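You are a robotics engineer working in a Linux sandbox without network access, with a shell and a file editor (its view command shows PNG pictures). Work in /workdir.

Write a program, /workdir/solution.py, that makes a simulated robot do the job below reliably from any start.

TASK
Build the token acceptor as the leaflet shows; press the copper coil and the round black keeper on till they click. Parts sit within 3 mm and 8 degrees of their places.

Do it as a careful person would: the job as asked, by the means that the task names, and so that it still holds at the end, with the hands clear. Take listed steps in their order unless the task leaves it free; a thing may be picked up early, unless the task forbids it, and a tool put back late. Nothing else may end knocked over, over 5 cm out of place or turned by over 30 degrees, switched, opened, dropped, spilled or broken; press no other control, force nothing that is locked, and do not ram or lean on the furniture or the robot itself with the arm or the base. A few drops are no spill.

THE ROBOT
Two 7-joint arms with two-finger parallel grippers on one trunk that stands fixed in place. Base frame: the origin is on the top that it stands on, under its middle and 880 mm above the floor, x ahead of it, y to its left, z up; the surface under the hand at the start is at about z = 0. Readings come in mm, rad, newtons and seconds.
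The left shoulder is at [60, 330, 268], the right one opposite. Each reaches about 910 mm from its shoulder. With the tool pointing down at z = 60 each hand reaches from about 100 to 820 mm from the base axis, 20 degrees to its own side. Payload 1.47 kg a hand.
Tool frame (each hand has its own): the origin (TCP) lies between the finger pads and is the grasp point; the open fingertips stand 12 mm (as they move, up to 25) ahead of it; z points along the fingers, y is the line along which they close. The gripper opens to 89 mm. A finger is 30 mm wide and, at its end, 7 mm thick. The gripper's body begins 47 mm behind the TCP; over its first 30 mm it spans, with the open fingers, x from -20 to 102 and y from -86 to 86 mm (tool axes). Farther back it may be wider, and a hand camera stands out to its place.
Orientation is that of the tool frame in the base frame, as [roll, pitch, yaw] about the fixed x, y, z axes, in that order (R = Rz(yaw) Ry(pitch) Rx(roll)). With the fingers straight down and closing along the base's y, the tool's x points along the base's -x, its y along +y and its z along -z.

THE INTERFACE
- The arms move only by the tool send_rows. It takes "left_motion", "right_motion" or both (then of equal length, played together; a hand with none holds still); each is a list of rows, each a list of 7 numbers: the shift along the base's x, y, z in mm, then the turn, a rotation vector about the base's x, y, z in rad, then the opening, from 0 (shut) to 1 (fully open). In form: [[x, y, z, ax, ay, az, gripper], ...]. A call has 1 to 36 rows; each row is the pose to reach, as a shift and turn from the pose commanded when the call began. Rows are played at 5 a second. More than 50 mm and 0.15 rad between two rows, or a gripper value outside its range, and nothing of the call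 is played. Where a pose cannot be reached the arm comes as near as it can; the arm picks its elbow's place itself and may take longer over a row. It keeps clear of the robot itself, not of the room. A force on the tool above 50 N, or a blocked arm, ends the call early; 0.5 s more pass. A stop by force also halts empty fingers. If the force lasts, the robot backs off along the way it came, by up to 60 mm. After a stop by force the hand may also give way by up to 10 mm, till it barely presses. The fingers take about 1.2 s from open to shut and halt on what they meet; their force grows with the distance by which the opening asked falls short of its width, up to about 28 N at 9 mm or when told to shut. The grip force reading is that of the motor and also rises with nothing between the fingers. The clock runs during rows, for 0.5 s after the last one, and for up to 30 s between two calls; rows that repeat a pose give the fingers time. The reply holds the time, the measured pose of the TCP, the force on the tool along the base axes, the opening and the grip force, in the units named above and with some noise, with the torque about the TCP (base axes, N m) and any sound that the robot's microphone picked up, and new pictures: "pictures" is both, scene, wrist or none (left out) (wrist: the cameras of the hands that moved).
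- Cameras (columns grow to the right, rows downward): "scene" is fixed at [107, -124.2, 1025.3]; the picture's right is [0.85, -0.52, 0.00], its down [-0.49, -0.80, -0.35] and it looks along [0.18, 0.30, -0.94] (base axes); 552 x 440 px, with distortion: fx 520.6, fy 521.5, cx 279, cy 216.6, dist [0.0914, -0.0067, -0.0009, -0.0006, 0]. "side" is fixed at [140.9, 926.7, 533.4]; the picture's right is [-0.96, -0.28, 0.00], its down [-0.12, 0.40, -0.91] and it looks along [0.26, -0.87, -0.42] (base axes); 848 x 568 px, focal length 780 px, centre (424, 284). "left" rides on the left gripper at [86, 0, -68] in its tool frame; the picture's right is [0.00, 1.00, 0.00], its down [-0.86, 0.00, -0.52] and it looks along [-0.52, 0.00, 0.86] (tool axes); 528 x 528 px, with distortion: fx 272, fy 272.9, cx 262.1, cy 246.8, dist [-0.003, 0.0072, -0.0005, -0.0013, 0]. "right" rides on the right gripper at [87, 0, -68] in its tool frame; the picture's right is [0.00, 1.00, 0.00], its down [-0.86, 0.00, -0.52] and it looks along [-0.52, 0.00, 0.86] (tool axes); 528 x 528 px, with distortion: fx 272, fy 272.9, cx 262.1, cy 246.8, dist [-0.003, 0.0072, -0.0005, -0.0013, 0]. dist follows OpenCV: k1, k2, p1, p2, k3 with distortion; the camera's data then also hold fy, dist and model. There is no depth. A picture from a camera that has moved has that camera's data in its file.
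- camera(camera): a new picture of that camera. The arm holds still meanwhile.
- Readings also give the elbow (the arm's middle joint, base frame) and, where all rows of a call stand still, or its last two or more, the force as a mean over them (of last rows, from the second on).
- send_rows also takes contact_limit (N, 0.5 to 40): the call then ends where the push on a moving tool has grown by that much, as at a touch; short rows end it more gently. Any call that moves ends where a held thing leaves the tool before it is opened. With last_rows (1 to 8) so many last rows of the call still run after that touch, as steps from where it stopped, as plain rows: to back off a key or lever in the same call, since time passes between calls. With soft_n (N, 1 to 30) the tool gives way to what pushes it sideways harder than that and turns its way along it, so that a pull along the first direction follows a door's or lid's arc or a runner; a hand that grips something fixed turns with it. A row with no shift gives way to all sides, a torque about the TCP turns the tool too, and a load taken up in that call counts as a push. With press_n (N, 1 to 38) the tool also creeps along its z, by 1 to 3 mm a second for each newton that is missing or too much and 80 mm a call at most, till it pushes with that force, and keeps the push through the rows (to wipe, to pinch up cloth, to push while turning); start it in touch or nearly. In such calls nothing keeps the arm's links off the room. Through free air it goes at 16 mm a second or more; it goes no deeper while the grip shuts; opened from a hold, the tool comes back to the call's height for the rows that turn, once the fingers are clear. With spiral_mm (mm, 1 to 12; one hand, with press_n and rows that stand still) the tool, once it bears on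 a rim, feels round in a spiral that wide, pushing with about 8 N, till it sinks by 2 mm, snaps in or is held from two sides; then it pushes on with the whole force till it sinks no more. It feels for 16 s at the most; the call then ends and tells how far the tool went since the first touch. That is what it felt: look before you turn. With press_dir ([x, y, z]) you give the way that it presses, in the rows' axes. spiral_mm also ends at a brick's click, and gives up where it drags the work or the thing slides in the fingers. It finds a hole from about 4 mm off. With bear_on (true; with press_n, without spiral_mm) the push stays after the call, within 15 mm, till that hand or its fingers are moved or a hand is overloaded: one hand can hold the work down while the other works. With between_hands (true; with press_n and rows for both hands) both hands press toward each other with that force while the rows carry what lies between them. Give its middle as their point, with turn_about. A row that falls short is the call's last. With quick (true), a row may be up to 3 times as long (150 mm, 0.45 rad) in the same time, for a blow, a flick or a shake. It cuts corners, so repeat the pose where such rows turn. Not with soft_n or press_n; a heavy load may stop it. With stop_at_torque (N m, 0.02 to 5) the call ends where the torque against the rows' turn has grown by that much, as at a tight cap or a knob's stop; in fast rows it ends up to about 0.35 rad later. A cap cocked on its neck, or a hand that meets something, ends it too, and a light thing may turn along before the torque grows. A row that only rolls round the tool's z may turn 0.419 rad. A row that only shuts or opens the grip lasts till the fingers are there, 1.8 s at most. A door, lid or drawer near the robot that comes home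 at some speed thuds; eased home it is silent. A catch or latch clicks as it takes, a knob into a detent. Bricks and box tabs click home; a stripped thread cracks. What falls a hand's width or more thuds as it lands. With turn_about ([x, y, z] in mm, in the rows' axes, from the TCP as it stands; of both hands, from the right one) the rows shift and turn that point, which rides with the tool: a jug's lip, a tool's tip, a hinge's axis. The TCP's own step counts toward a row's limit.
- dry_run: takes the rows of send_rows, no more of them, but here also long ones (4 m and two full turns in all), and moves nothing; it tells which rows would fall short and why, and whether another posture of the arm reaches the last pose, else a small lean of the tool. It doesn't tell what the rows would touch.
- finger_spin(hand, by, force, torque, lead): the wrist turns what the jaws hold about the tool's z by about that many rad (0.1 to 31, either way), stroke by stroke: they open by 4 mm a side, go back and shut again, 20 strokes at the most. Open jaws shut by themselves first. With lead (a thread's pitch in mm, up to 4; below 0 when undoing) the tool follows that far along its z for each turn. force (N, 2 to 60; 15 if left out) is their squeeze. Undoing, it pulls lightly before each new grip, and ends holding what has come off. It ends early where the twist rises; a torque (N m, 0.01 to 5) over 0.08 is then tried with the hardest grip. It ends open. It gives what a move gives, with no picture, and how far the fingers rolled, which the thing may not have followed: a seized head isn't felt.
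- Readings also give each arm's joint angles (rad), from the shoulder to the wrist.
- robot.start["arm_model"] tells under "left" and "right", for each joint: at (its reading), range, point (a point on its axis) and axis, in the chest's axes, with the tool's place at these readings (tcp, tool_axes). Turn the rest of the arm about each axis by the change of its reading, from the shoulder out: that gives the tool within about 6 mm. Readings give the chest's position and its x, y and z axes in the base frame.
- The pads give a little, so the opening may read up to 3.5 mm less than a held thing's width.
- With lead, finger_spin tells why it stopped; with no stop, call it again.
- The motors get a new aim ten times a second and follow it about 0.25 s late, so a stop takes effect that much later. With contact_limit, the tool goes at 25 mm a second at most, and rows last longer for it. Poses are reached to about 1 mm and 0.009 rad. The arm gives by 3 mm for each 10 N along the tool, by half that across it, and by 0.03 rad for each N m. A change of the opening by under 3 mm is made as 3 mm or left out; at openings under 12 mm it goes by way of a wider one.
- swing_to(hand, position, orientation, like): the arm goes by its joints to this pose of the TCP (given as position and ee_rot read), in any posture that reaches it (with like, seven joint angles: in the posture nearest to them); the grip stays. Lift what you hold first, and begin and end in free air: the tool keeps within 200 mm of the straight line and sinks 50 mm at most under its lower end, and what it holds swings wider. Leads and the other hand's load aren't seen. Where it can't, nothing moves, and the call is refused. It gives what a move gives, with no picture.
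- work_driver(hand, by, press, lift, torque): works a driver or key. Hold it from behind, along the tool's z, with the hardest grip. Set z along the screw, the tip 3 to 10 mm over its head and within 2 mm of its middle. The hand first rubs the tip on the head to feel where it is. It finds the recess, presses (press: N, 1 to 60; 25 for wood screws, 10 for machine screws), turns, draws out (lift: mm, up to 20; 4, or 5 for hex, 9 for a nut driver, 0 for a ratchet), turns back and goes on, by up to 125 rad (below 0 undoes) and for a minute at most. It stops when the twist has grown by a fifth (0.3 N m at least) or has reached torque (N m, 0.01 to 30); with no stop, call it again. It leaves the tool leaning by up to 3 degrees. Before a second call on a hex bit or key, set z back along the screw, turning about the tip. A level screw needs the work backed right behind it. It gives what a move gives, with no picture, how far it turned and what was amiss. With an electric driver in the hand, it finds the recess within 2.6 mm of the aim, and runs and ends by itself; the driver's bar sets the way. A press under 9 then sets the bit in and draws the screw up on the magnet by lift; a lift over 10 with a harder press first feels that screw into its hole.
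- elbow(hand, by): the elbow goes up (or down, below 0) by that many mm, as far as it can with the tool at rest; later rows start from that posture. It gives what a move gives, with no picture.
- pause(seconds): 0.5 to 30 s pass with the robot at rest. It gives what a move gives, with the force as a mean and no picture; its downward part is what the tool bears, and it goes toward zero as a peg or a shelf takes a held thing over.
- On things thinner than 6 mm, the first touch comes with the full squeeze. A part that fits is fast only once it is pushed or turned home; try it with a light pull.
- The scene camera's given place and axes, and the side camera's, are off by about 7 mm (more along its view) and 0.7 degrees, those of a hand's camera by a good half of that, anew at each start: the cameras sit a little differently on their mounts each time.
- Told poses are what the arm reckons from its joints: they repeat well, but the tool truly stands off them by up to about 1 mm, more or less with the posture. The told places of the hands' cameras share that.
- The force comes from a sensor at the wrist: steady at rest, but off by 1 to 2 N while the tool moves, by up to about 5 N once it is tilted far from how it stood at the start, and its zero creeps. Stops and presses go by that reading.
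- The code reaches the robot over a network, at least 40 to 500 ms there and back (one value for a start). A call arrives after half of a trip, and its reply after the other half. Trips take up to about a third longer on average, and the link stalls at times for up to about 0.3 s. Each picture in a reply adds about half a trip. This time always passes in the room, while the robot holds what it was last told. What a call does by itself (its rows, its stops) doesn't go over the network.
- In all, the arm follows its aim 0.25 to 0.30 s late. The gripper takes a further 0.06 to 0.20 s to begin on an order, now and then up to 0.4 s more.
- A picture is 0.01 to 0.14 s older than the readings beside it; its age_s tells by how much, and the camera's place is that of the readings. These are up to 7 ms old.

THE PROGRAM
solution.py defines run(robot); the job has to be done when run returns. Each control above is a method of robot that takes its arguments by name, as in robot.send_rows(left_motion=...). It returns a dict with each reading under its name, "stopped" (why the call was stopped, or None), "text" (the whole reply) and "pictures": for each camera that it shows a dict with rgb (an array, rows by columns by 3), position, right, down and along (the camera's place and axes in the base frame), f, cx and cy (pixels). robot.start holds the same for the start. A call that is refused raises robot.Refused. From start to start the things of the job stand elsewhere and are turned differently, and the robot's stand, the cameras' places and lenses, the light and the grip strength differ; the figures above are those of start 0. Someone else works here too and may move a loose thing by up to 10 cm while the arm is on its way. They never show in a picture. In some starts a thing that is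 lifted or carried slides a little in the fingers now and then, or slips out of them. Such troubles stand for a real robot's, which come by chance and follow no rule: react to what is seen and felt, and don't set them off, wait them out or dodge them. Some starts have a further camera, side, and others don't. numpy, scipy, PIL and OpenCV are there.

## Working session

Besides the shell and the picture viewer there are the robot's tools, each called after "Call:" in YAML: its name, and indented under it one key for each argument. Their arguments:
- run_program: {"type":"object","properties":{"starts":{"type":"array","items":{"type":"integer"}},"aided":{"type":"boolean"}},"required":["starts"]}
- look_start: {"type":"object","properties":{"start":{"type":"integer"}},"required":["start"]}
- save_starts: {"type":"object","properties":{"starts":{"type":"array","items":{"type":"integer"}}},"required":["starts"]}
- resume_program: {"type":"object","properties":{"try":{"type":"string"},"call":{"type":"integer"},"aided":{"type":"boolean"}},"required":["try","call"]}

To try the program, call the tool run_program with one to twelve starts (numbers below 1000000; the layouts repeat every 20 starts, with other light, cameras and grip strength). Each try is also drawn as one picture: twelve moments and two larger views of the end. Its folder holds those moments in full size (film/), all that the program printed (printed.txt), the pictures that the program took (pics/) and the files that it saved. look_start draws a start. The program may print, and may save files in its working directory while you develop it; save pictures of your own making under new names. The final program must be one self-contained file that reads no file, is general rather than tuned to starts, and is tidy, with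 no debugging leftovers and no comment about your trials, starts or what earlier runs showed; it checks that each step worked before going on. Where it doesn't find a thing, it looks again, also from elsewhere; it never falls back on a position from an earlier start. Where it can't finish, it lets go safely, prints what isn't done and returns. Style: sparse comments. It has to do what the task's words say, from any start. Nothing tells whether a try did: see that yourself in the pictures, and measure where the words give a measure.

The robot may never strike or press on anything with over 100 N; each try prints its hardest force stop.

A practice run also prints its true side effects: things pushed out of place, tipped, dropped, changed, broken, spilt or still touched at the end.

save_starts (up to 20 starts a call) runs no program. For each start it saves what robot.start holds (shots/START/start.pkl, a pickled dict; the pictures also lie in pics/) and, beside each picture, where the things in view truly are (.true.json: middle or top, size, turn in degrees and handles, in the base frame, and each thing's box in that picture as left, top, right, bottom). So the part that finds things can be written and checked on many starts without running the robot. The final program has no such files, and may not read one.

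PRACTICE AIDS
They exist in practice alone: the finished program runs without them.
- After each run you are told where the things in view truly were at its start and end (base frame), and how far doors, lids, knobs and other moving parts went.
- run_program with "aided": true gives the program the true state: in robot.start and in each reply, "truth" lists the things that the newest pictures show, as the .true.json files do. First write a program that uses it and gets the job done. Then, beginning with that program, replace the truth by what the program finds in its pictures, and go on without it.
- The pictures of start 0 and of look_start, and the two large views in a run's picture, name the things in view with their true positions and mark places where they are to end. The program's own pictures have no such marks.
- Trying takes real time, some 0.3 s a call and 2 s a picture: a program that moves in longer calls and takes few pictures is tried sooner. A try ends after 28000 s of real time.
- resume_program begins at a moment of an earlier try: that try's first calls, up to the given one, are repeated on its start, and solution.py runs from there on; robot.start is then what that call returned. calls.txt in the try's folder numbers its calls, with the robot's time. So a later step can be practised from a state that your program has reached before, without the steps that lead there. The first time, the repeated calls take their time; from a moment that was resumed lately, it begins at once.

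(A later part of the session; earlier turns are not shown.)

```bash
cd /workdir && cat src/b_models.py && cat src/e_hand.py
```

```text
from a_geom import *


# ---------------------------------------------------------------- what things look like

class Part:
    """A loose part in its own frame; place is in the chassis' frame and grips are (closing axis, width), best first."""

    def __init__(self, name, colour, solids, holes, place, grips, alike=(), entry=10.0, is_round=False, clicks=False):
        self.name, self.colour, self.place, self.grips = name, colour, place, grips
        self.shape = Shape(solids, holes)
        self.alike = [pose(R) for R in (np.eye(3), *alike)]
        self.entry, self.is_round, self.clicks = entry, is_round, clicks
        self.patch = np.flatnonzero(self.shape.painted(colour))
        volumes = self.shape.half[self.patch].prod(1)
        self.middle = volumes @ self.shape.centre[self.patch] / volumes.sum()
        self.area = (8 * volumes.sum()) ** (2 / 3)

    def centre(self, T):
        return carry(T, self.middle)

    def nearest(self, T, other):
        """Of the poses in which the part looks as it does in T, the one nearest to other."""
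        poses = [T @ twin for twin in self.alike]
        if self.is_round:
            poses = [pose(aligning(other[:3, 2], P[:3, 2]) @ other[:3, :3], P[:3, 3]) for P in poses]
        return min(poses, key=lambda P: apart(P, other)[1])


def seat(x, y, z, yaw=0.0):
    return pose(turn(Z, yaw), (x, y, z))


HALF_TURNS = [turn(axis, 180) for axis in (X, Y, Z)]
RADIAL = [turn(Z, degrees) @ Y for degrees in range(0, 180, 20)]

MAGNET = Part("slug magnet", "black", [box(-11, 11, -8, 8, -8, 8, "black")], [], seat(28, 4, 50),
              [(Y, 16), (Z, 16), (X, 22)], entry=5.5,
              alike=HALF_TURNS + [turn(X, 90) @ R for R in (np.eye(3), *HALF_TURNS)])
ROCKER = Part("weighing rocker", "yellow",
              [rod(0, 0, 7.5, -7, 7, "yellow"), box(-22, -6, -4, 4, -7, 3, "yellow"),
               box(6, 18, -3, 3, -7, 3, "yellow"), box(13, 18, -13, -3, -7, 3, "yellow")],
              bore(0, 0, 2.9, -7, 7), seat(12, 40, 49, -90),
              [(turn(Z, degrees) @ Y, 15) for degrees in (0, -4, -8, 8)] + [(Z, 14), (X, 40)], entry=12)
RAIL = Part("token rail", "yellow", [box(-31, 31, -6, 6, -6, 6, "yellow")],
            bore(-20, 0, 3, -6, 6) + bore(20, 0, 3, -6, 6), seat(-26, 22, 48, 78),
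            [(Y, 12), (Z, 12), (X, 62)], alike=HALF_TURNS)
COIL = Part("lockout coil", "coil",
            [rod(0, 0, 10.5, -6.4, 6.4, "copper"), rod(0, 0, 11, 6.4, 7.5, "black"), rod(0, 0, 11, -7.5, -6.4, "black")],
            bore(0, 0, 3.3, -7.5, 7.5), seat(27, -28, 49.5), [(axis, 22) for axis in RADIAL] + [(Z, 15)],
            alike=HALF_TURNS[:1], entry=11, is_round=True, clicks=True)
SWITCH = Part("credit switch", "blue",
              [box(-15, 15, -8, 8, -6, 6, "blue"), box(-13, -8, -10.7, -8, -2.7, 2.7, "red")]
              + [box(15, 23, y - 0.6, y + 0.6, -3, 3, "yellow") for y in (-5, 0, 5)],
              bore(-9, 0, 2.4, -6, 6) + bore(9, 0, 2.4, -6, 6), seat(-9, -30, 48, -90), [(Y, 16), (Z, 12), (X, 38)], entry=10.5)
PLATE = Part("gate plate", "teal", [box(-30, 6, -6, 6, 4, 19, "teal"), box(-67, 67, -46, 46, 0, 4)],
             [(x, y, 3.6, 4, 1) for x, y in ((-56, 36), (56, 36), (56, -36))], seat(0, 0, 60, -90), [(Y, 12)], entry=25)
LEVER = Part("return lever", "red", [box(-45, 43, -7, 7, -5.5, 5.5, "red"), box(-26, -12, -30, -7, -5.5, 5.5, "red")],
             bore(-36, 0, 3.6, -5.5, 5.5) + bore(36, 0, 3.6, -5.5, 5.5), seat(0, -56, 69.5), [(Y, 14), (Z, 11), (Y, 37)], entry=21)
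KEEPER = Part("lever keeper", "black", [rod(0, 0, 8, -8, 8, "black")], [(0, 0, 3.3, -8, -1)], seat(36, -56, 83),
              [(axis, 16) for axis in RADIAL] + [(Z, 16)], entry=10, is_round=True, clicks=True)
PARTS = [MAGNET, ROCKER, RAIL, COIL, SWITCH, PLATE, LEVER, KEEPER]

PINS = [(-30.16, 2.44, 2.5, 52), (-21.84, 41.56, 2.5, 52), (-9, -39, 2, 52.5), (-9, -21, 2, 52.5),
        (12, 40, 2.5, 54), (27, -28, 3, 53), (5.5, 56, 1.3, 47), (18.5, 56, 1.3, 47)]
CHASSIS = Shape(
    [box(-48, 48, -70, 70, 37, 42), box(-52, 52, -75, 75, 12, 36.5), box(-48, 48, 70, 74.5, 37, 50),
     box(-55, 55, 75.3, 78.6, 18, 74), box(13.5, 16, -7.5, 15.5, 42, 47.5), box(40, 42.5, -7.5, 15.5, 42, 47.5),
     box(16, 40, -7.5, -5, 42, 47.5), box(16, 40, 13, 15.5, 42, 47.5)]
    + [rod(x, y, radius - 0.1, 42, top - 0.8) for x, y, radius, top in PINS]
    + [rod(x, y, 5, 42, 60) for x, y in ((36, -56), (36, 56), (-36, -56), (-41, 60))]
    + [rod(36, -56, 3, 60, 85), rod(36, 56, 3, 60, 68.5), rod(-36, -56, 3, 60, 68.5)], spacing=2)
WALLS, FIRST_PIN = (2, 3), 8
DECK_TOP = 42.0
DECK = Shape([box(-48, 48, -70, 70, DECK_TOP - 0.1, DECK_TOP)], spacing=4)
BOARD_TOP = 12.0
BOARD = Shape([box(-90, 220, -190, 190, 0, BOARD_TOP)], spacing=4)
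BACKDROP = Shape([box(236 + 8 * k, 400, -600, 600, 0, 11.5 * (k + 1)) for k in range(16)]
                 + [box(240, 400, -600, -65, 0, 120), box(221, 400, -600, -185, 0, 48), box(120, 400, -650, -395, 0, 160),
                    box(-200, 400, 510, 650, 0, 90), box(-200, 400, -700, -600, 0, 160)], spacing=50)
FEET = Shape([rod(60, 330, 68, 0, 260), rod(60, -330, 68, 0, 260), rod(0, 0, 50, 0, 50), rod(0, 0, 24, 0, 400),
              box(-60, 83, -27, 27, 0, 118)], spacing=50)


def fingertip(gap):
    """How far the fingertips stand ahead of the TCP."""
    return np.sqrt(55 ** 2 - (gap / 2 - 8.9) ** 2) - 30


@functools.lru_cache(200)
def gripper(gap, whole=False):
    """The fingers and the palm in the tool's frame; whole adds the camera and the wrist."""
    tip, inner = fingertip(gap), gap / 2
    solids = [box(-half, half, *sorted([side * (inner + near), side * (inner + far)]), tip - back, tip - front)
              for side in (-1, 1) for half, near, far, back, front in
              ((15, 0, 7, 41, 0), (5, 7, 12, 12, 5), (8.5, 7, 13.5, 45, 10), (15, 3, 26, 60, 38), (15, 0, 48, 88, 58))]
    solids.append(box(-31, 31, -53, 53, -150, -46))
    if whole:
        solids += [box(68, 104, -23, 23, -95, -47), box(-58, -30, -25, 25, -140, -82), rod(0, 0, 50, -290, -150)]
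    return Shape(solids, spacing=9)
from a_geom import *


# ---------------------------------------------------------------- moving the hands

DOWN = np.diag([1.0, -1.0, -1.0])
WIDEST = 88.7
TRAVEL = 150.0


class Trouble(Exception):
    """A step did not go as meant."""


def tool(position, heading, tilt=0.0):
    """A tool pose with the hand camera toward heading, tilted so that the camera rises."""
    return pose(turn(Z, heading) @ turn(Y, -tilt) @ DOWN, position)


def heading_of(T):
    return np.degrees(np.arctan2(T[1, 1], T[0, 1])) + 90


def backed(T, distance):
    return shifted(T, -distance * T[:3, 2])


def raised(T, height=TRAVEL):
    return shifted(T, Z * max(0.0, height - T[2, 3]))


def wrapped(degrees):
    return (degrees + 180) % 360 - 180


class Hand:
    def __init__(self, robot, side):
        self.robot, self.side = robot, side
        self.sign = 1 if side == "left" else -1
        self.shoulder = np.add(robot.start["chest position"], robot.start["arm_model"][side]["point"][0])
        self.mount = np.eye(4)
        self.opening = 1.0
        self.read(robot.start)
        self.aim = self.now

    def read(self, reply):
        self.reply = reply
        self.now = pose(Rotation.from_euler("xyz", reply[self.side + "_ee_rot"]).as_matrix(),
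                        reply[self.side + "_position"])
        self.gap = reply[self.side + "_finger_gap"]

    def bearing(self, point):
        return np.degrees(np.arctan2(point[1] - self.shoulder[1], point[0] - self.shoulder[0]))

    def twist(self, T):
        """The wrist's turn from the camera pointing away from the arm's foot."""
        return wrapped(heading_of(T) - self.bearing(T[:3, 3]))

    def over(self, point, twist, tilt=0.0):
        return tool(point, self.bearing(point) + twist, tilt)

    def wrist(self, T):
        back = backed(T, 247)[:3, 3]
        inward = self.shoulder - back
        return back + 76 * unit(inward - (inward @ T[:3, 2]) * T[:3, 2])

    def fold(self, T):
        """Distance from shoulder to wrist; under about 135 mm the elbow has to swing aside."""
        return np.linalg.norm(self.wrist(T) - self.shoulder)

    def _leg(self, A, B, twist, stride, swing):
        """Poses from A to B with soft ends; the wrist turns the way that keeps it off its stop."""
        R, start, end = A[:3, :3], A[:3, 3], B[:3, 3]
        spin = self.twist(B) + self.bearing(end) - twist - self.bearing(start)
        rest = Rotation.from_matrix((turn(Z, spin) @ R).T @ B[:3, :3]).as_rotvec()
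        steps = max(np.linalg.norm(end - start) / stride, (abs(spin) + np.degrees(np.linalg.norm(rest))) / swing)
        count = int(np.ceil(steps)) + (2 if steps > 0.5 else 1)
        pace = np.minimum(1, np.minimum(np.arange(count) + 1, count - np.arange(count)) / 2)
        least = min(np.linalg.norm((p - self.shoulder)[:2]) for p in (start, end, self.shoulder + 235 * X))
        poses = []
        for share in np.cumsum(pace) / pace.sum():
            point = start + share * (end - start)
            outward = (point - self.shoulder) * [1, 1, 0]
            point = point + unit(outward) * max(0.0, least - np.linalg.norm(outward))
            poses.append(pose(turn(Z, share * spin) @ R @ Rotation.from_rotvec(share * rest).as_matrix(), point))
        return poses

    def route(self, goals, stride=36.0, swing=7.5):
        joint = self.sign * np.degrees(self.reply[self.side + "_joint angles"][6])
        A, twist, poses = self.aim, joint + wrapped(self.twist(self.aim) - joint), []
        for B in goals:
            poses += self._leg(A, B, twist, stride, swing)
            A, twist = B, self.twist(B)
        return poses

    def _rows(self, poses):
        return {self.side + "_motion": [[*map(float, offset(T, self.aim)), self.opening] for T in poses]}

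    def send(self, poses, **options):
        self.read(self.robot.send_rows(**self._rows(poses), **options))
        self.aim = poses[-1]
        distance, degrees = apart(self.now, self.aim)
        if self.reply["stopped"] or distance > 4 or degrees > 2.5:
            self.aim = self.now
            return False
        return True

    def move(self, *goals, stride=36.0):
        poses = self.route(goals, stride) + [goals[-1]]
        for first in range(0, len(poses), 22):
            if not self.send(poses[first:first + 22]):
                raise Trouble(f"the {self.side} arm did not get there ({self.reply['stopped'] or 'out of reach'})")
        self.aim = nudged(self.aim, 0.15 * offset(self.now, self.aim))

    def way_to(self, goal):
        """Corners of a way over everything on the table."""
        if np.linalg.norm((goal - self.aim)[:2, 3]) < 12 and apart(goal, self.aim)[1] < 6:
            return [goal]
        corners = [raised(self.aim)] if self.aim[2, 3] < TRAVEL - 8 else []
        return corners + ([raised(goal)] if goal[2, 3] < TRAVEL - 8 else []) + [goal]

    def travel(self, goal, stride=36.0):
        """Go to goal over everything on the table; the long leg goes by joints, with the elbow kept back."""
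        corners = self.way_to(goal)
        top = 1 if len(corners) > 1 and self.aim[2, 3] < TRAVEL - 8 else 0
        if np.linalg.norm((goal - self.aim)[:2, 3]) < 60:
            return self.move(*corners, stride=stride)
        if top:
            self.move(corners[0], stride=stride)
        self.swing(corners[top])
        if corners[top + 1:]:
            self.move(goal, stride=stride)

    def swing(self, T):
        lean = np.clip((np.linalg.norm((self.wrist(T) - self.shoulder)[:2]) - 365) / 260, -1, 0.6)
        swivel = np.interp(T[0, 3], [260, 440], [0, -0.9])
        like = [-self.sign * np.radians(self.bearing(T[:3, 3])) - swivel * np.cos(lean), lean, swivel,
                min(2.35 - 0.9 * lean, 3.0), 0, 0.9, self.sign * np.radians(self.twist(T))]
        angles = Rotation.from_matrix(T[:3, :3]).as_euler("xyz")
        try:
            self.read(self.robot.swing_to(hand=self.side, position=T[:3, 3].tolist(), orientation=angles.tolist(),
                                          like=[float(q) for q in like]))
        except self.robot.Refused:
            return self.move(T)
        self.aim = self.now if self.reply["stopped"] else T
        if self.reply["stopped"]:
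            raise Trouble(f"the {self.side} arm did not get there ({self.reply['stopped']})")

    def can_reach(self, *goals):
        try:
            text = self.robot.dry_run(**self._rows(self.route(goals, 400, 80)))["text"]
        except self.robot.Refused:
            return False
        return "fall short" not in text

    def set_gap(self, gap):
        self.opening = float(np.clip(gap / WIDEST, 0, 1))
        self.read(self.robot.send_rows(**self._rows([self.aim] * 2)))

    def park(self):
        self.travel(self.over(np.r_[self.shoulder[:2] + [220, 150 * self.sign], 175], 0))
```

```bash
cd /workdir && cat src/f_plan.py && cat tools/u5.py tools/off.py
```

```text
from d_find import *
from e_hand import *


# ---------------------------------------------------------------- choosing how to take a part and where to put it

NEVER = 1e3
RELEASE = 3.5


class Relief:
    """A height map of things (shape, pose), a cell to the millimetre, for finding room for the hand."""

    CORNER, CELLS = np.array([-200.0, -800.0]), np.array([1000, 1600])

    def __init__(self, things):
        self.top = np.zeros(self.CELLS, np.float32)
        hulls = [carry(T, hull) for shape, T in things for hull in shape.hulls]
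        for hull in sorted(hulls, key=lambda hull: hull[:, 2].max()):
            outline = cv2.convexHull(np.round((hull[:, :2] - self.CORNER)[:, ::-1] * 16).astype(np.int32))
            cv2.fillConvexPoly(self.top, outline, float(hull[:, 2].max()), shift=4)
        self.levels = [(cv2.dilate(self.top, cv2.getStructuringElement(cv2.MORPH_ELLIPSE, (2 * side + 1,) * 2)) + over, cost)
                       for side, over, cost in ((0, 0.8, NEVER), (1, 1.4, 3.0), (3, 2.0, 1.2), (7, 2.0, 0.4))]
        self.ceiling = cv2.dilate(self.levels[-1][0], np.ones((61, 61), np.uint8)).ravel()

    def cells(self, points):
        index = np.clip(np.round(points[..., :2] - self.CORNER).astype(int), 0, self.CELLS - 1)
        return index[..., 0] * self.CELLS[1] + index[..., 1]

    def crowding(self, R, positions, *gaps):
        """The cost of the hand's nearness to things, for each position of the TCP."""
        points = np.vstack([underside(R, gap) for gap in gaps])
        centre = np.r_[(positions.min(0) + positions.max(0))[:2] / 2, positions[:, 2].min()]
        points = positions[:, None] + points[points[:, 2] + centre[2] < self.ceiling[self.cells(points + centre)]]
        cells = self.cells(points)
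        return sum(cost * (points[..., 2] < level.ravel()[cells]).any(1) for level, cost in self.levels)

    def level_spots(self, points, radius):
        """Those of the points with bare level ground all around, put down on it."""
        window = np.ones((2 * int(radius) + 1,) * 2, np.uint8)
        high, low = (spread(self.top, window).ravel()[self.cells(points)] for spread in (cv2.dilate, cv2.erode))
        return np.c_[points[:, :2], high][(high - low < 0.5) & (high < BOARD_TOP + 0.5)]


def underside(R, gap):
    points, normals = gripper(gap, True).skin
    return points[normals @ R[2] < -0.005] @ R.T


def pad_places(part, R, width):
    """Where the pads may close on the part with the tool turned by R in the part's frame: TCPs and costs."""
    extent = (part.shape.corners - part.middle) @ R
    x = np.arange(np.floor(extent[:, 0].min()), extent[:, 0].max() + 1)
    z = np.arange(np.floor(extent[:, 2].min()), extent[:, 2].max() + 1, 0.5)
    x, z = (grid.ravel() for grid in np.meshgrid(x, z))
    enter, leave = part.shape.spans(part.middle + np.outer(x, R[:, 0]) + np.outer(z, R[:, 2]), R[:, 1])
    met = enter < leave
    solid = met.any(1)
    x, z = x[solid], z[solid]
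    near, far = np.where(met, enter, np.inf).min(1)[solid], np.where(met, leave, -np.inf).max(1)[solid]
    reach = min(25.0, np.abs(x).max() + 9)
    steps = np.arange(-24, 25, 4.0 if part.is_round else 1.0 if part is ROCKER else 2.0), np.arange(z.max() + 2.5, z.min() + 4.4, -1.0)
    along, tip = (grid.ravel() for grid in np.meshgrid(*steps))
    along, tip = along[np.abs(along) <= reach], tip[np.abs(along) <= reach]
    beside, beyond = np.abs(x - along[:, None]), z - tip[:, None]
    swept = (beside < 16.2) & (beyond < 1.8)
    low, high = np.where(swept, near, 1e3).min(1), np.where(swept, far, -1e3).max(1)
    touch = (beside < 14.5) & (beyond < -0.9) & (near < low[:, None] + 0.7) & (far > high[:, None] - 0.7)
    count = np.maximum(touch.sum(1), 1)
    mean_x, mean_z = touch @ x / count, touch @ z / count
    spread_x, spread_z = (np.sqrt(np.maximum(touch @ v ** 2 / count - mean ** 2, 0.01)) for v, mean in ((x, mean_x), (z, mean_z)))
    cost = ((3.2 / np.hypot(spread_x, spread_z)) ** 2 + (2.2 / spread_z) ** 2 + (np.hypot(mean_x, mean_z) / 10) ** 2
            + ((mean_x - along) / 10) ** 2)
    good = (np.abs(high - low - width) < 0.8) & (count > 12) & (cost < 9)
    return part.middle + np.c_[along, (low + high) / 2, tip - fingertip(width)][good] @ R.T, cost[good]


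def strain(hand, T):
    """The cost of a tool pose to the arm."""
    twist, fold, lean = abs(hand.twist(T)), hand.fold(T), angle(T[:3, 2], -Z)
    if twist > 148 or fold < 98:
        return NEVER
    return (twist / 105) ** 4 + (max(0.0, 140 - fold) / 16) ** 2 + (lean / 25) ** 2


def off_upright(part, R):
    return min(angle(R @ twin[:3, 2], Z) for twin in part.alike)


class Plan:
    """A way to take a part: the tool's pose at the pick, the part's pose in the tool, the tool's pose at letting go."""

    def __init__(self, cost, hand, pick, held, width, gap, release, final):
        self.cost, self.hand, self.pick, self.held = cost, hand, pick, held
        self.width, self.gap, self.release, self.final = width, gap, release, final


class Planner:
    def __init__(self, part, T, frame, relief, hands):
        if part.is_round and angle(T[:3, 2], Z) % 177 > 3:
            side = unit(np.cross(Z, T[:3, 2]))
            T = pose(np.c_[np.cross(side, T[:3, 2]), side, T[:3, 2]], T[:3, 3])
        self.part, self.T, self.frame, self.relief, self.hands = part, T, frame, relief, hands
        self.picks = list(self._picks())

    def _picks(self):
        """Tool turns that reach the part, each with its TCPs, their costs and the openings to come with."""
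        part, T = self.part, self.T
        for (axis, width), sign in itertools.product(part.grips, (1, -1)):
            closing = sign * T[:3, :3] @ axis
            if abs(closing[2]) > 0.62:
                continue
            down = unit(closing[2] * closing - Z)
            level = np.c_[np.cross(closing, down), closing, down]
            up = -level.T @ max((T[:3, :3] @ twin[:3, 2] for twin in part.alike), key=lambda way: way[2])
            square = np.degrees(np.arctan2(up[0], up[2]))
            tilts = [square] if abs(square) < 42 else []
            for tilt in tilts + [tilt for tilt in (0, -12, -24, 12, 24) if not tilts or abs(tilt - square) > 5]:
                R = level @ turn(Y, tilt)
                if min(strain(hand, pose(R, part.centre(T) - 20 * R[:, 2])) for hand in self.hands) >= NEVER:
                    continue
                places, costs = pad_places(part, T[:3, :3].T @ R, width)
                places, costs = carry(T, places), costs + 5 * (width > 30)
                if not len(places):
                    continue
                gaps = np.minimum(width + np.array([15, 9, 5]), WIDEST)
                room = np.array([self.relief.crowding(R, places, width, gap) + extra for gap, extra in zip(gaps, (0, 0.7, 2.5))])
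                costs = costs + room.min(0) + self.relief.crowding(R, places - 22 * R[:, 2], gaps[0]) * (down @ R[:, 2] < 0.99)
                if costs.min() < NEVER:
                    good = costs < NEVER
                    yield R, places[good], costs[good], width, gaps[room.argmin(0)][good]

    def _seats(self):
        seated = self.frame @ self.part.place
        yaws = range(0, 360, 30) if self.part.is_round else [0]
        return [seated @ pose(turn(Z, yaw)) @ twin for yaw in yaws for twin in self.part.alike]

    def direct(self):
        """Plans that take the part to its place."""
        plans = []
        for R, places, costs, width, gaps in self.picks:
            for goal in self._seats():
                motion = goal @ inv(self.T)
                turned, ends = motion[:3, :3] @ R, carry(motion, places)
                lean = angle(turned[:, 2], -Z)
                best = costs.argmin()
                efforts = [strain(hand, pose(R, places[best])) + strain(hand, pose(turned, ends[best])) + extra
                           for hand, extra in self.hands.items()] if lean < 27 else [NEVER]
                if min(efforts) >= NEVER:
                    continue
                blocked = self.relief.crowding(turned, ends, width + RELEASE) >= NEVER
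                total = costs + self.relief.crowding(turned, ends, width) + NEVER * blocked + (lean / 8) ** 2
                n = total.argmin()
                pick = pose(R, places[n])
                plans += [Plan(total[n] + effort, hand, pick, inv(pick) @ self.T, width, gaps[n], motion @ pick, True)
                          for hand, effort in zip(self.hands, efforts) if total[n] + effort < NEVER]
        return sorted(plans, key=lambda plan: plan.cost)

    def _outlook(self, hand, R, spot):
        """The cost of the work that is left when the part is let go at spot, turned by R."""
        part, bearing = self.part, hand.bearing(spot)
        off = off_upright(part, R)
        if off < 36:
            seated = self.frame @ part.place
            wanted = pose(turn(Z, bearing - hand.bearing(seated[:3, 3])) @ seated[:3, :3])
            return (off / 15) ** 2 + (apart(part.nearest(pose(R), wanted), wanted)[1] / 110) ** 2
        if off > 126:
            return 70.0
        ways = [R @ twin[:3, 2] for twin in part.alike if abs((R @ twin[:3, 2])[2]) < 0.6]
        aside = min((abs(wrapped(np.degrees(np.arctan2(way[1], way[0])) - bearing)) for way in ways), default=180)
        return 35 + ((off - 90) / 15) ** 2 + (aside / 80) ** 2

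    def _releases(self, hand, R, held):
        """Tool turns for putting the part down, as (twist, tilt): as it lay, levelled, or tipped over."""
        flat = turn(Z, -heading_of(pose(R))) @ R
        turns = [(twist, flat) for twist in range(-120, 121, 30)] if off_upright(self.part, R @ held) > 8 else []
        if off_upright(self.part, R @ held) < 45:
            up = max((R @ held @ twin[:3, 2] for twin in self.part.alike), key=lambda way: way[2])
            levelled = aligning(up, Z) @ R
            turns = [(twist, turn(Z, -heading_of(pose(levelled))) @ levelled) for twist in range(-120, 121, 30)]
        else:
            turns += [(-hand.sign * twist, tool((0, 0, 0), 0, tilt)[:3, :3]) for twist in (90, 65, 110) for tilt in (44, 52, 59)]
        return turns

    def aside(self):
        """Plans that put the part down on a free spot, turned so that it is easier to take."""
        part, options = self.part, []
        grid = np.stack(np.meshgrid(np.arange(-70, 150, 15), np.arange(-300, 301, 15), [0]), -1).reshape(-1, 3)
        extent = np.linalg.norm(part.shape.corners - part.middle, axis=1).max()
        spots = np.vstack([np.c_[found, np.full(len(found), cost)] for margin, cost in ((30, 0), (16, 1.5), (3, 5))
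                           for found in [self.relief.level_spots(carry(self.frame, grid), extent + margin)]])
        for (R, places, costs, width, gaps), (hand, extra) in itertools.product(self.picks, self.hands.items()):
            effort = strain(hand, pose(R, places[costs.argmin()])) + extra
            if effort >= NEVER:
                continue
            held = R.T @ self.T[:3, :3]
            outline = (carry(self.T, part.shape.corners)[None] - places[:, None]) @ R
            for twist, level in self._releases(hand, R, held):
                lowest = (outline @ level[2]).min(1)
                drop = np.maximum(0, lowest - underside(level, width)[:, 2].min() + 2.2)
                total = costs + (drop / 3) ** 2
                n = total.argmin()
                outlook = self._outlook(hand, turn(Z, twist) @ level @ held, hand.shoulder + X)
                options.append((total[n] + effort + outlook + (twist / 130) ** 2 + max(0, angle(level[:, 2], -Z) - 44) / 12,
                                hand, pose(R, places[n]), width, gaps[n], twist, level, drop[n] - lowest[n]))
        plans = []
        for cost, hand, pick, width, gap, twist, level, height in sorted(options, key=lambda option: option[0])[:14]:
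            reach = np.linalg.norm(spots[:, :2] - hand.shoulder[:2], axis=1)
            costs = spots[:, 3] + ((reach - 340) / 70) ** 2 + np.linalg.norm(spots[:, :2] - pick[:2, 3], axis=1) / 400
            held, found = inv(pick) @ self.T, []
            for n in np.argsort(costs)[:60]:
                R = turn(Z, hand.bearing(spots[n]) + twist) @ level
                release = pose(R, spots[n, :3] - R @ part.centre(held) * [1, 1, 0] + height * Z)
                room = self.relief.crowding(R, release[None, :3, 3], width, min(width + 14, WIDEST))[0]
                if room < NEVER and hand.fold(release) > 150 and hand.wrist(release)[0] < 420:
                    found.append(Plan(cost + costs[n] + room, hand, pick, held, width, gap, release, False))
            plans += sorted(found, key=lambda plan: plan.cost)[:2]
        return sorted(plans, key=lambda plan: plan.cost)
from off import *
from f_plan import *
class Fake:
    def __init__(s,st): s.start=st
for s in map(int,sys.argv[1:]):
    D=data(s); F=cal(s)['left'][1]; P=pickle.load(open(f'data/poses{s}.pkl','rb'))
    L,R=Hand(Fake(D['start']),'left'),Hand(Fake(D['start']),'right')
    for i,part in enumerate(PARTS):
        T=P[part.name]
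        for step in range(4):
            t=time.time()
            things=[(BOARD,F),(CHASSIS,F),(BACKDROP,F),(FEET,np.eye(4))]+[(p.shape,F@p.place) for p in PARTS[:i]]+[(p.shape,P[p.name]) for p in PARTS[i+1:]]
            hands={L:0,R:4} if T[1,3]>0 else {R:0,L:4}
            pl=Planner(part,T,F,Relief(things),hands); plans=pl.direct()
            if not plans or plans[0].cost>14: plans=sorted(plans+pl.aside(),key=lambda p:p.cost+(0 if p.final else 8))
            if not plans: print(s,part.name,'NO PLAN',T[:3,3]); break
            p=plans[0]; h=p.hand; G=inv(p.held); tip=carry(G,[0,0,fingertip(p.width)])
            print(s,'%-7s'%part.name.split()[1],'F' if p.final else 'ASIDE','%.1f'%p.cost,h.side[0]+('!' if hands[h] else ''),'w%d g%d'%(p.width,p.gap),'tip',tip.round(1),'pick tw%d lean%d fold%d'%(h.twist(p.pick),angle(p.pick[:3,2],-Z),h.fold(p.pick)),'rel tw%d lean%d'%(h.twist(p.release),angle(p.release[:3,2],-Z)),'' if p.final else (p.release[:3,3].round(),'off%d'%off_upright(part,(p.release@p.held)[:3,:3]),'drop%.1f'%float_height(part,p.release@p.held,F)),'%.1fs'%(time.time()-t),flush=True)
            if p.final: break
            T=laid_flat(part,p.release@p.held,F)
import sys,pickle,time,os; sys.path.insert(0,'/workdir/src'); sys.path.insert(0,'/workdir/tools')
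from d_find import *
from cam import save
np.set_printoptions(precision=2,suppress=True,linewidth=170)
def data(s): return pickle.load(open(f'/workdir/data/{s}.pkl','rb'))
def mk(e,mount=np.eye(4),frame=None):
    v=View(e['pic'],mount,[(gripper(e['gap']),e['tool'])]+([(CHASSIS,frame)] if frame is not None else []))
    v.e=e
    return v.segment(frame) if frame is not None else v
def draw(v,items,box_=None,scale=3,base=None):
    x0,y0,x1,y1=box_ or (0,0,528,330)
    M=np.array([[scale,0,-x0*scale],[0,scale,-y0*scale]],float)
    im=cv2.warpAffine((v.rgb if base is None else base).astype(np.uint8),M,(int((x1-x0)*scale),int((y1-y0)*scale)),flags=cv2.INTER_CUBIC)
    for shape,T in items:
        C=inv(v.T)@T; eye=inv(C)[:3,3]; P=shape.outline(eye)[0]; P=P[~shape.hides(P,eye)]
        for u in (v.pixels(carry(C,P))-[x0,y0])*scale:
            if abs(u).max()<5000: cv2.circle(im,(int(round(u[0])),int(round(u[1]))),1 if scale>2.5 else 0,(255,0,255),-1)
    return im
def sheet(ims,n,f='/workdir/out/a.png'):
    ims=list(ims)
    while len(ims)%n: ims.append(ims[0]*0)
    save(f,np.vstack([np.hstack(ims[i:i+n]) for i in range(0,len(ims),n)]))
def cal(s): return pickle.load(open(f'/workdir/data/cal{s}.pkl','rb'))
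def views(s,pick):
    D=data(s); c=cal(s)
    return [mk(e,*c[e['side']]) for e in D['log'] if pick(e)]
def paint(v):
    m=v.maps; im=np.full(v.rgb.shape,128.0)
    k=m['black'][...,None]; im=128-110*k*np.ones(3)
    for c,col in (('copper',(200,110,20)),('yellow',(255,240,0)),('red',(255,0,0)),('blue',(0,60,255)),('teal',(0,230,230))):
        w=np.clip(m[c],0,1)[...,None]; im=im*(1-w)+w*np.array(col)
    im[~v.clear]*=[0.85,1,0.85]
    return im.astype(np.uint8)
```

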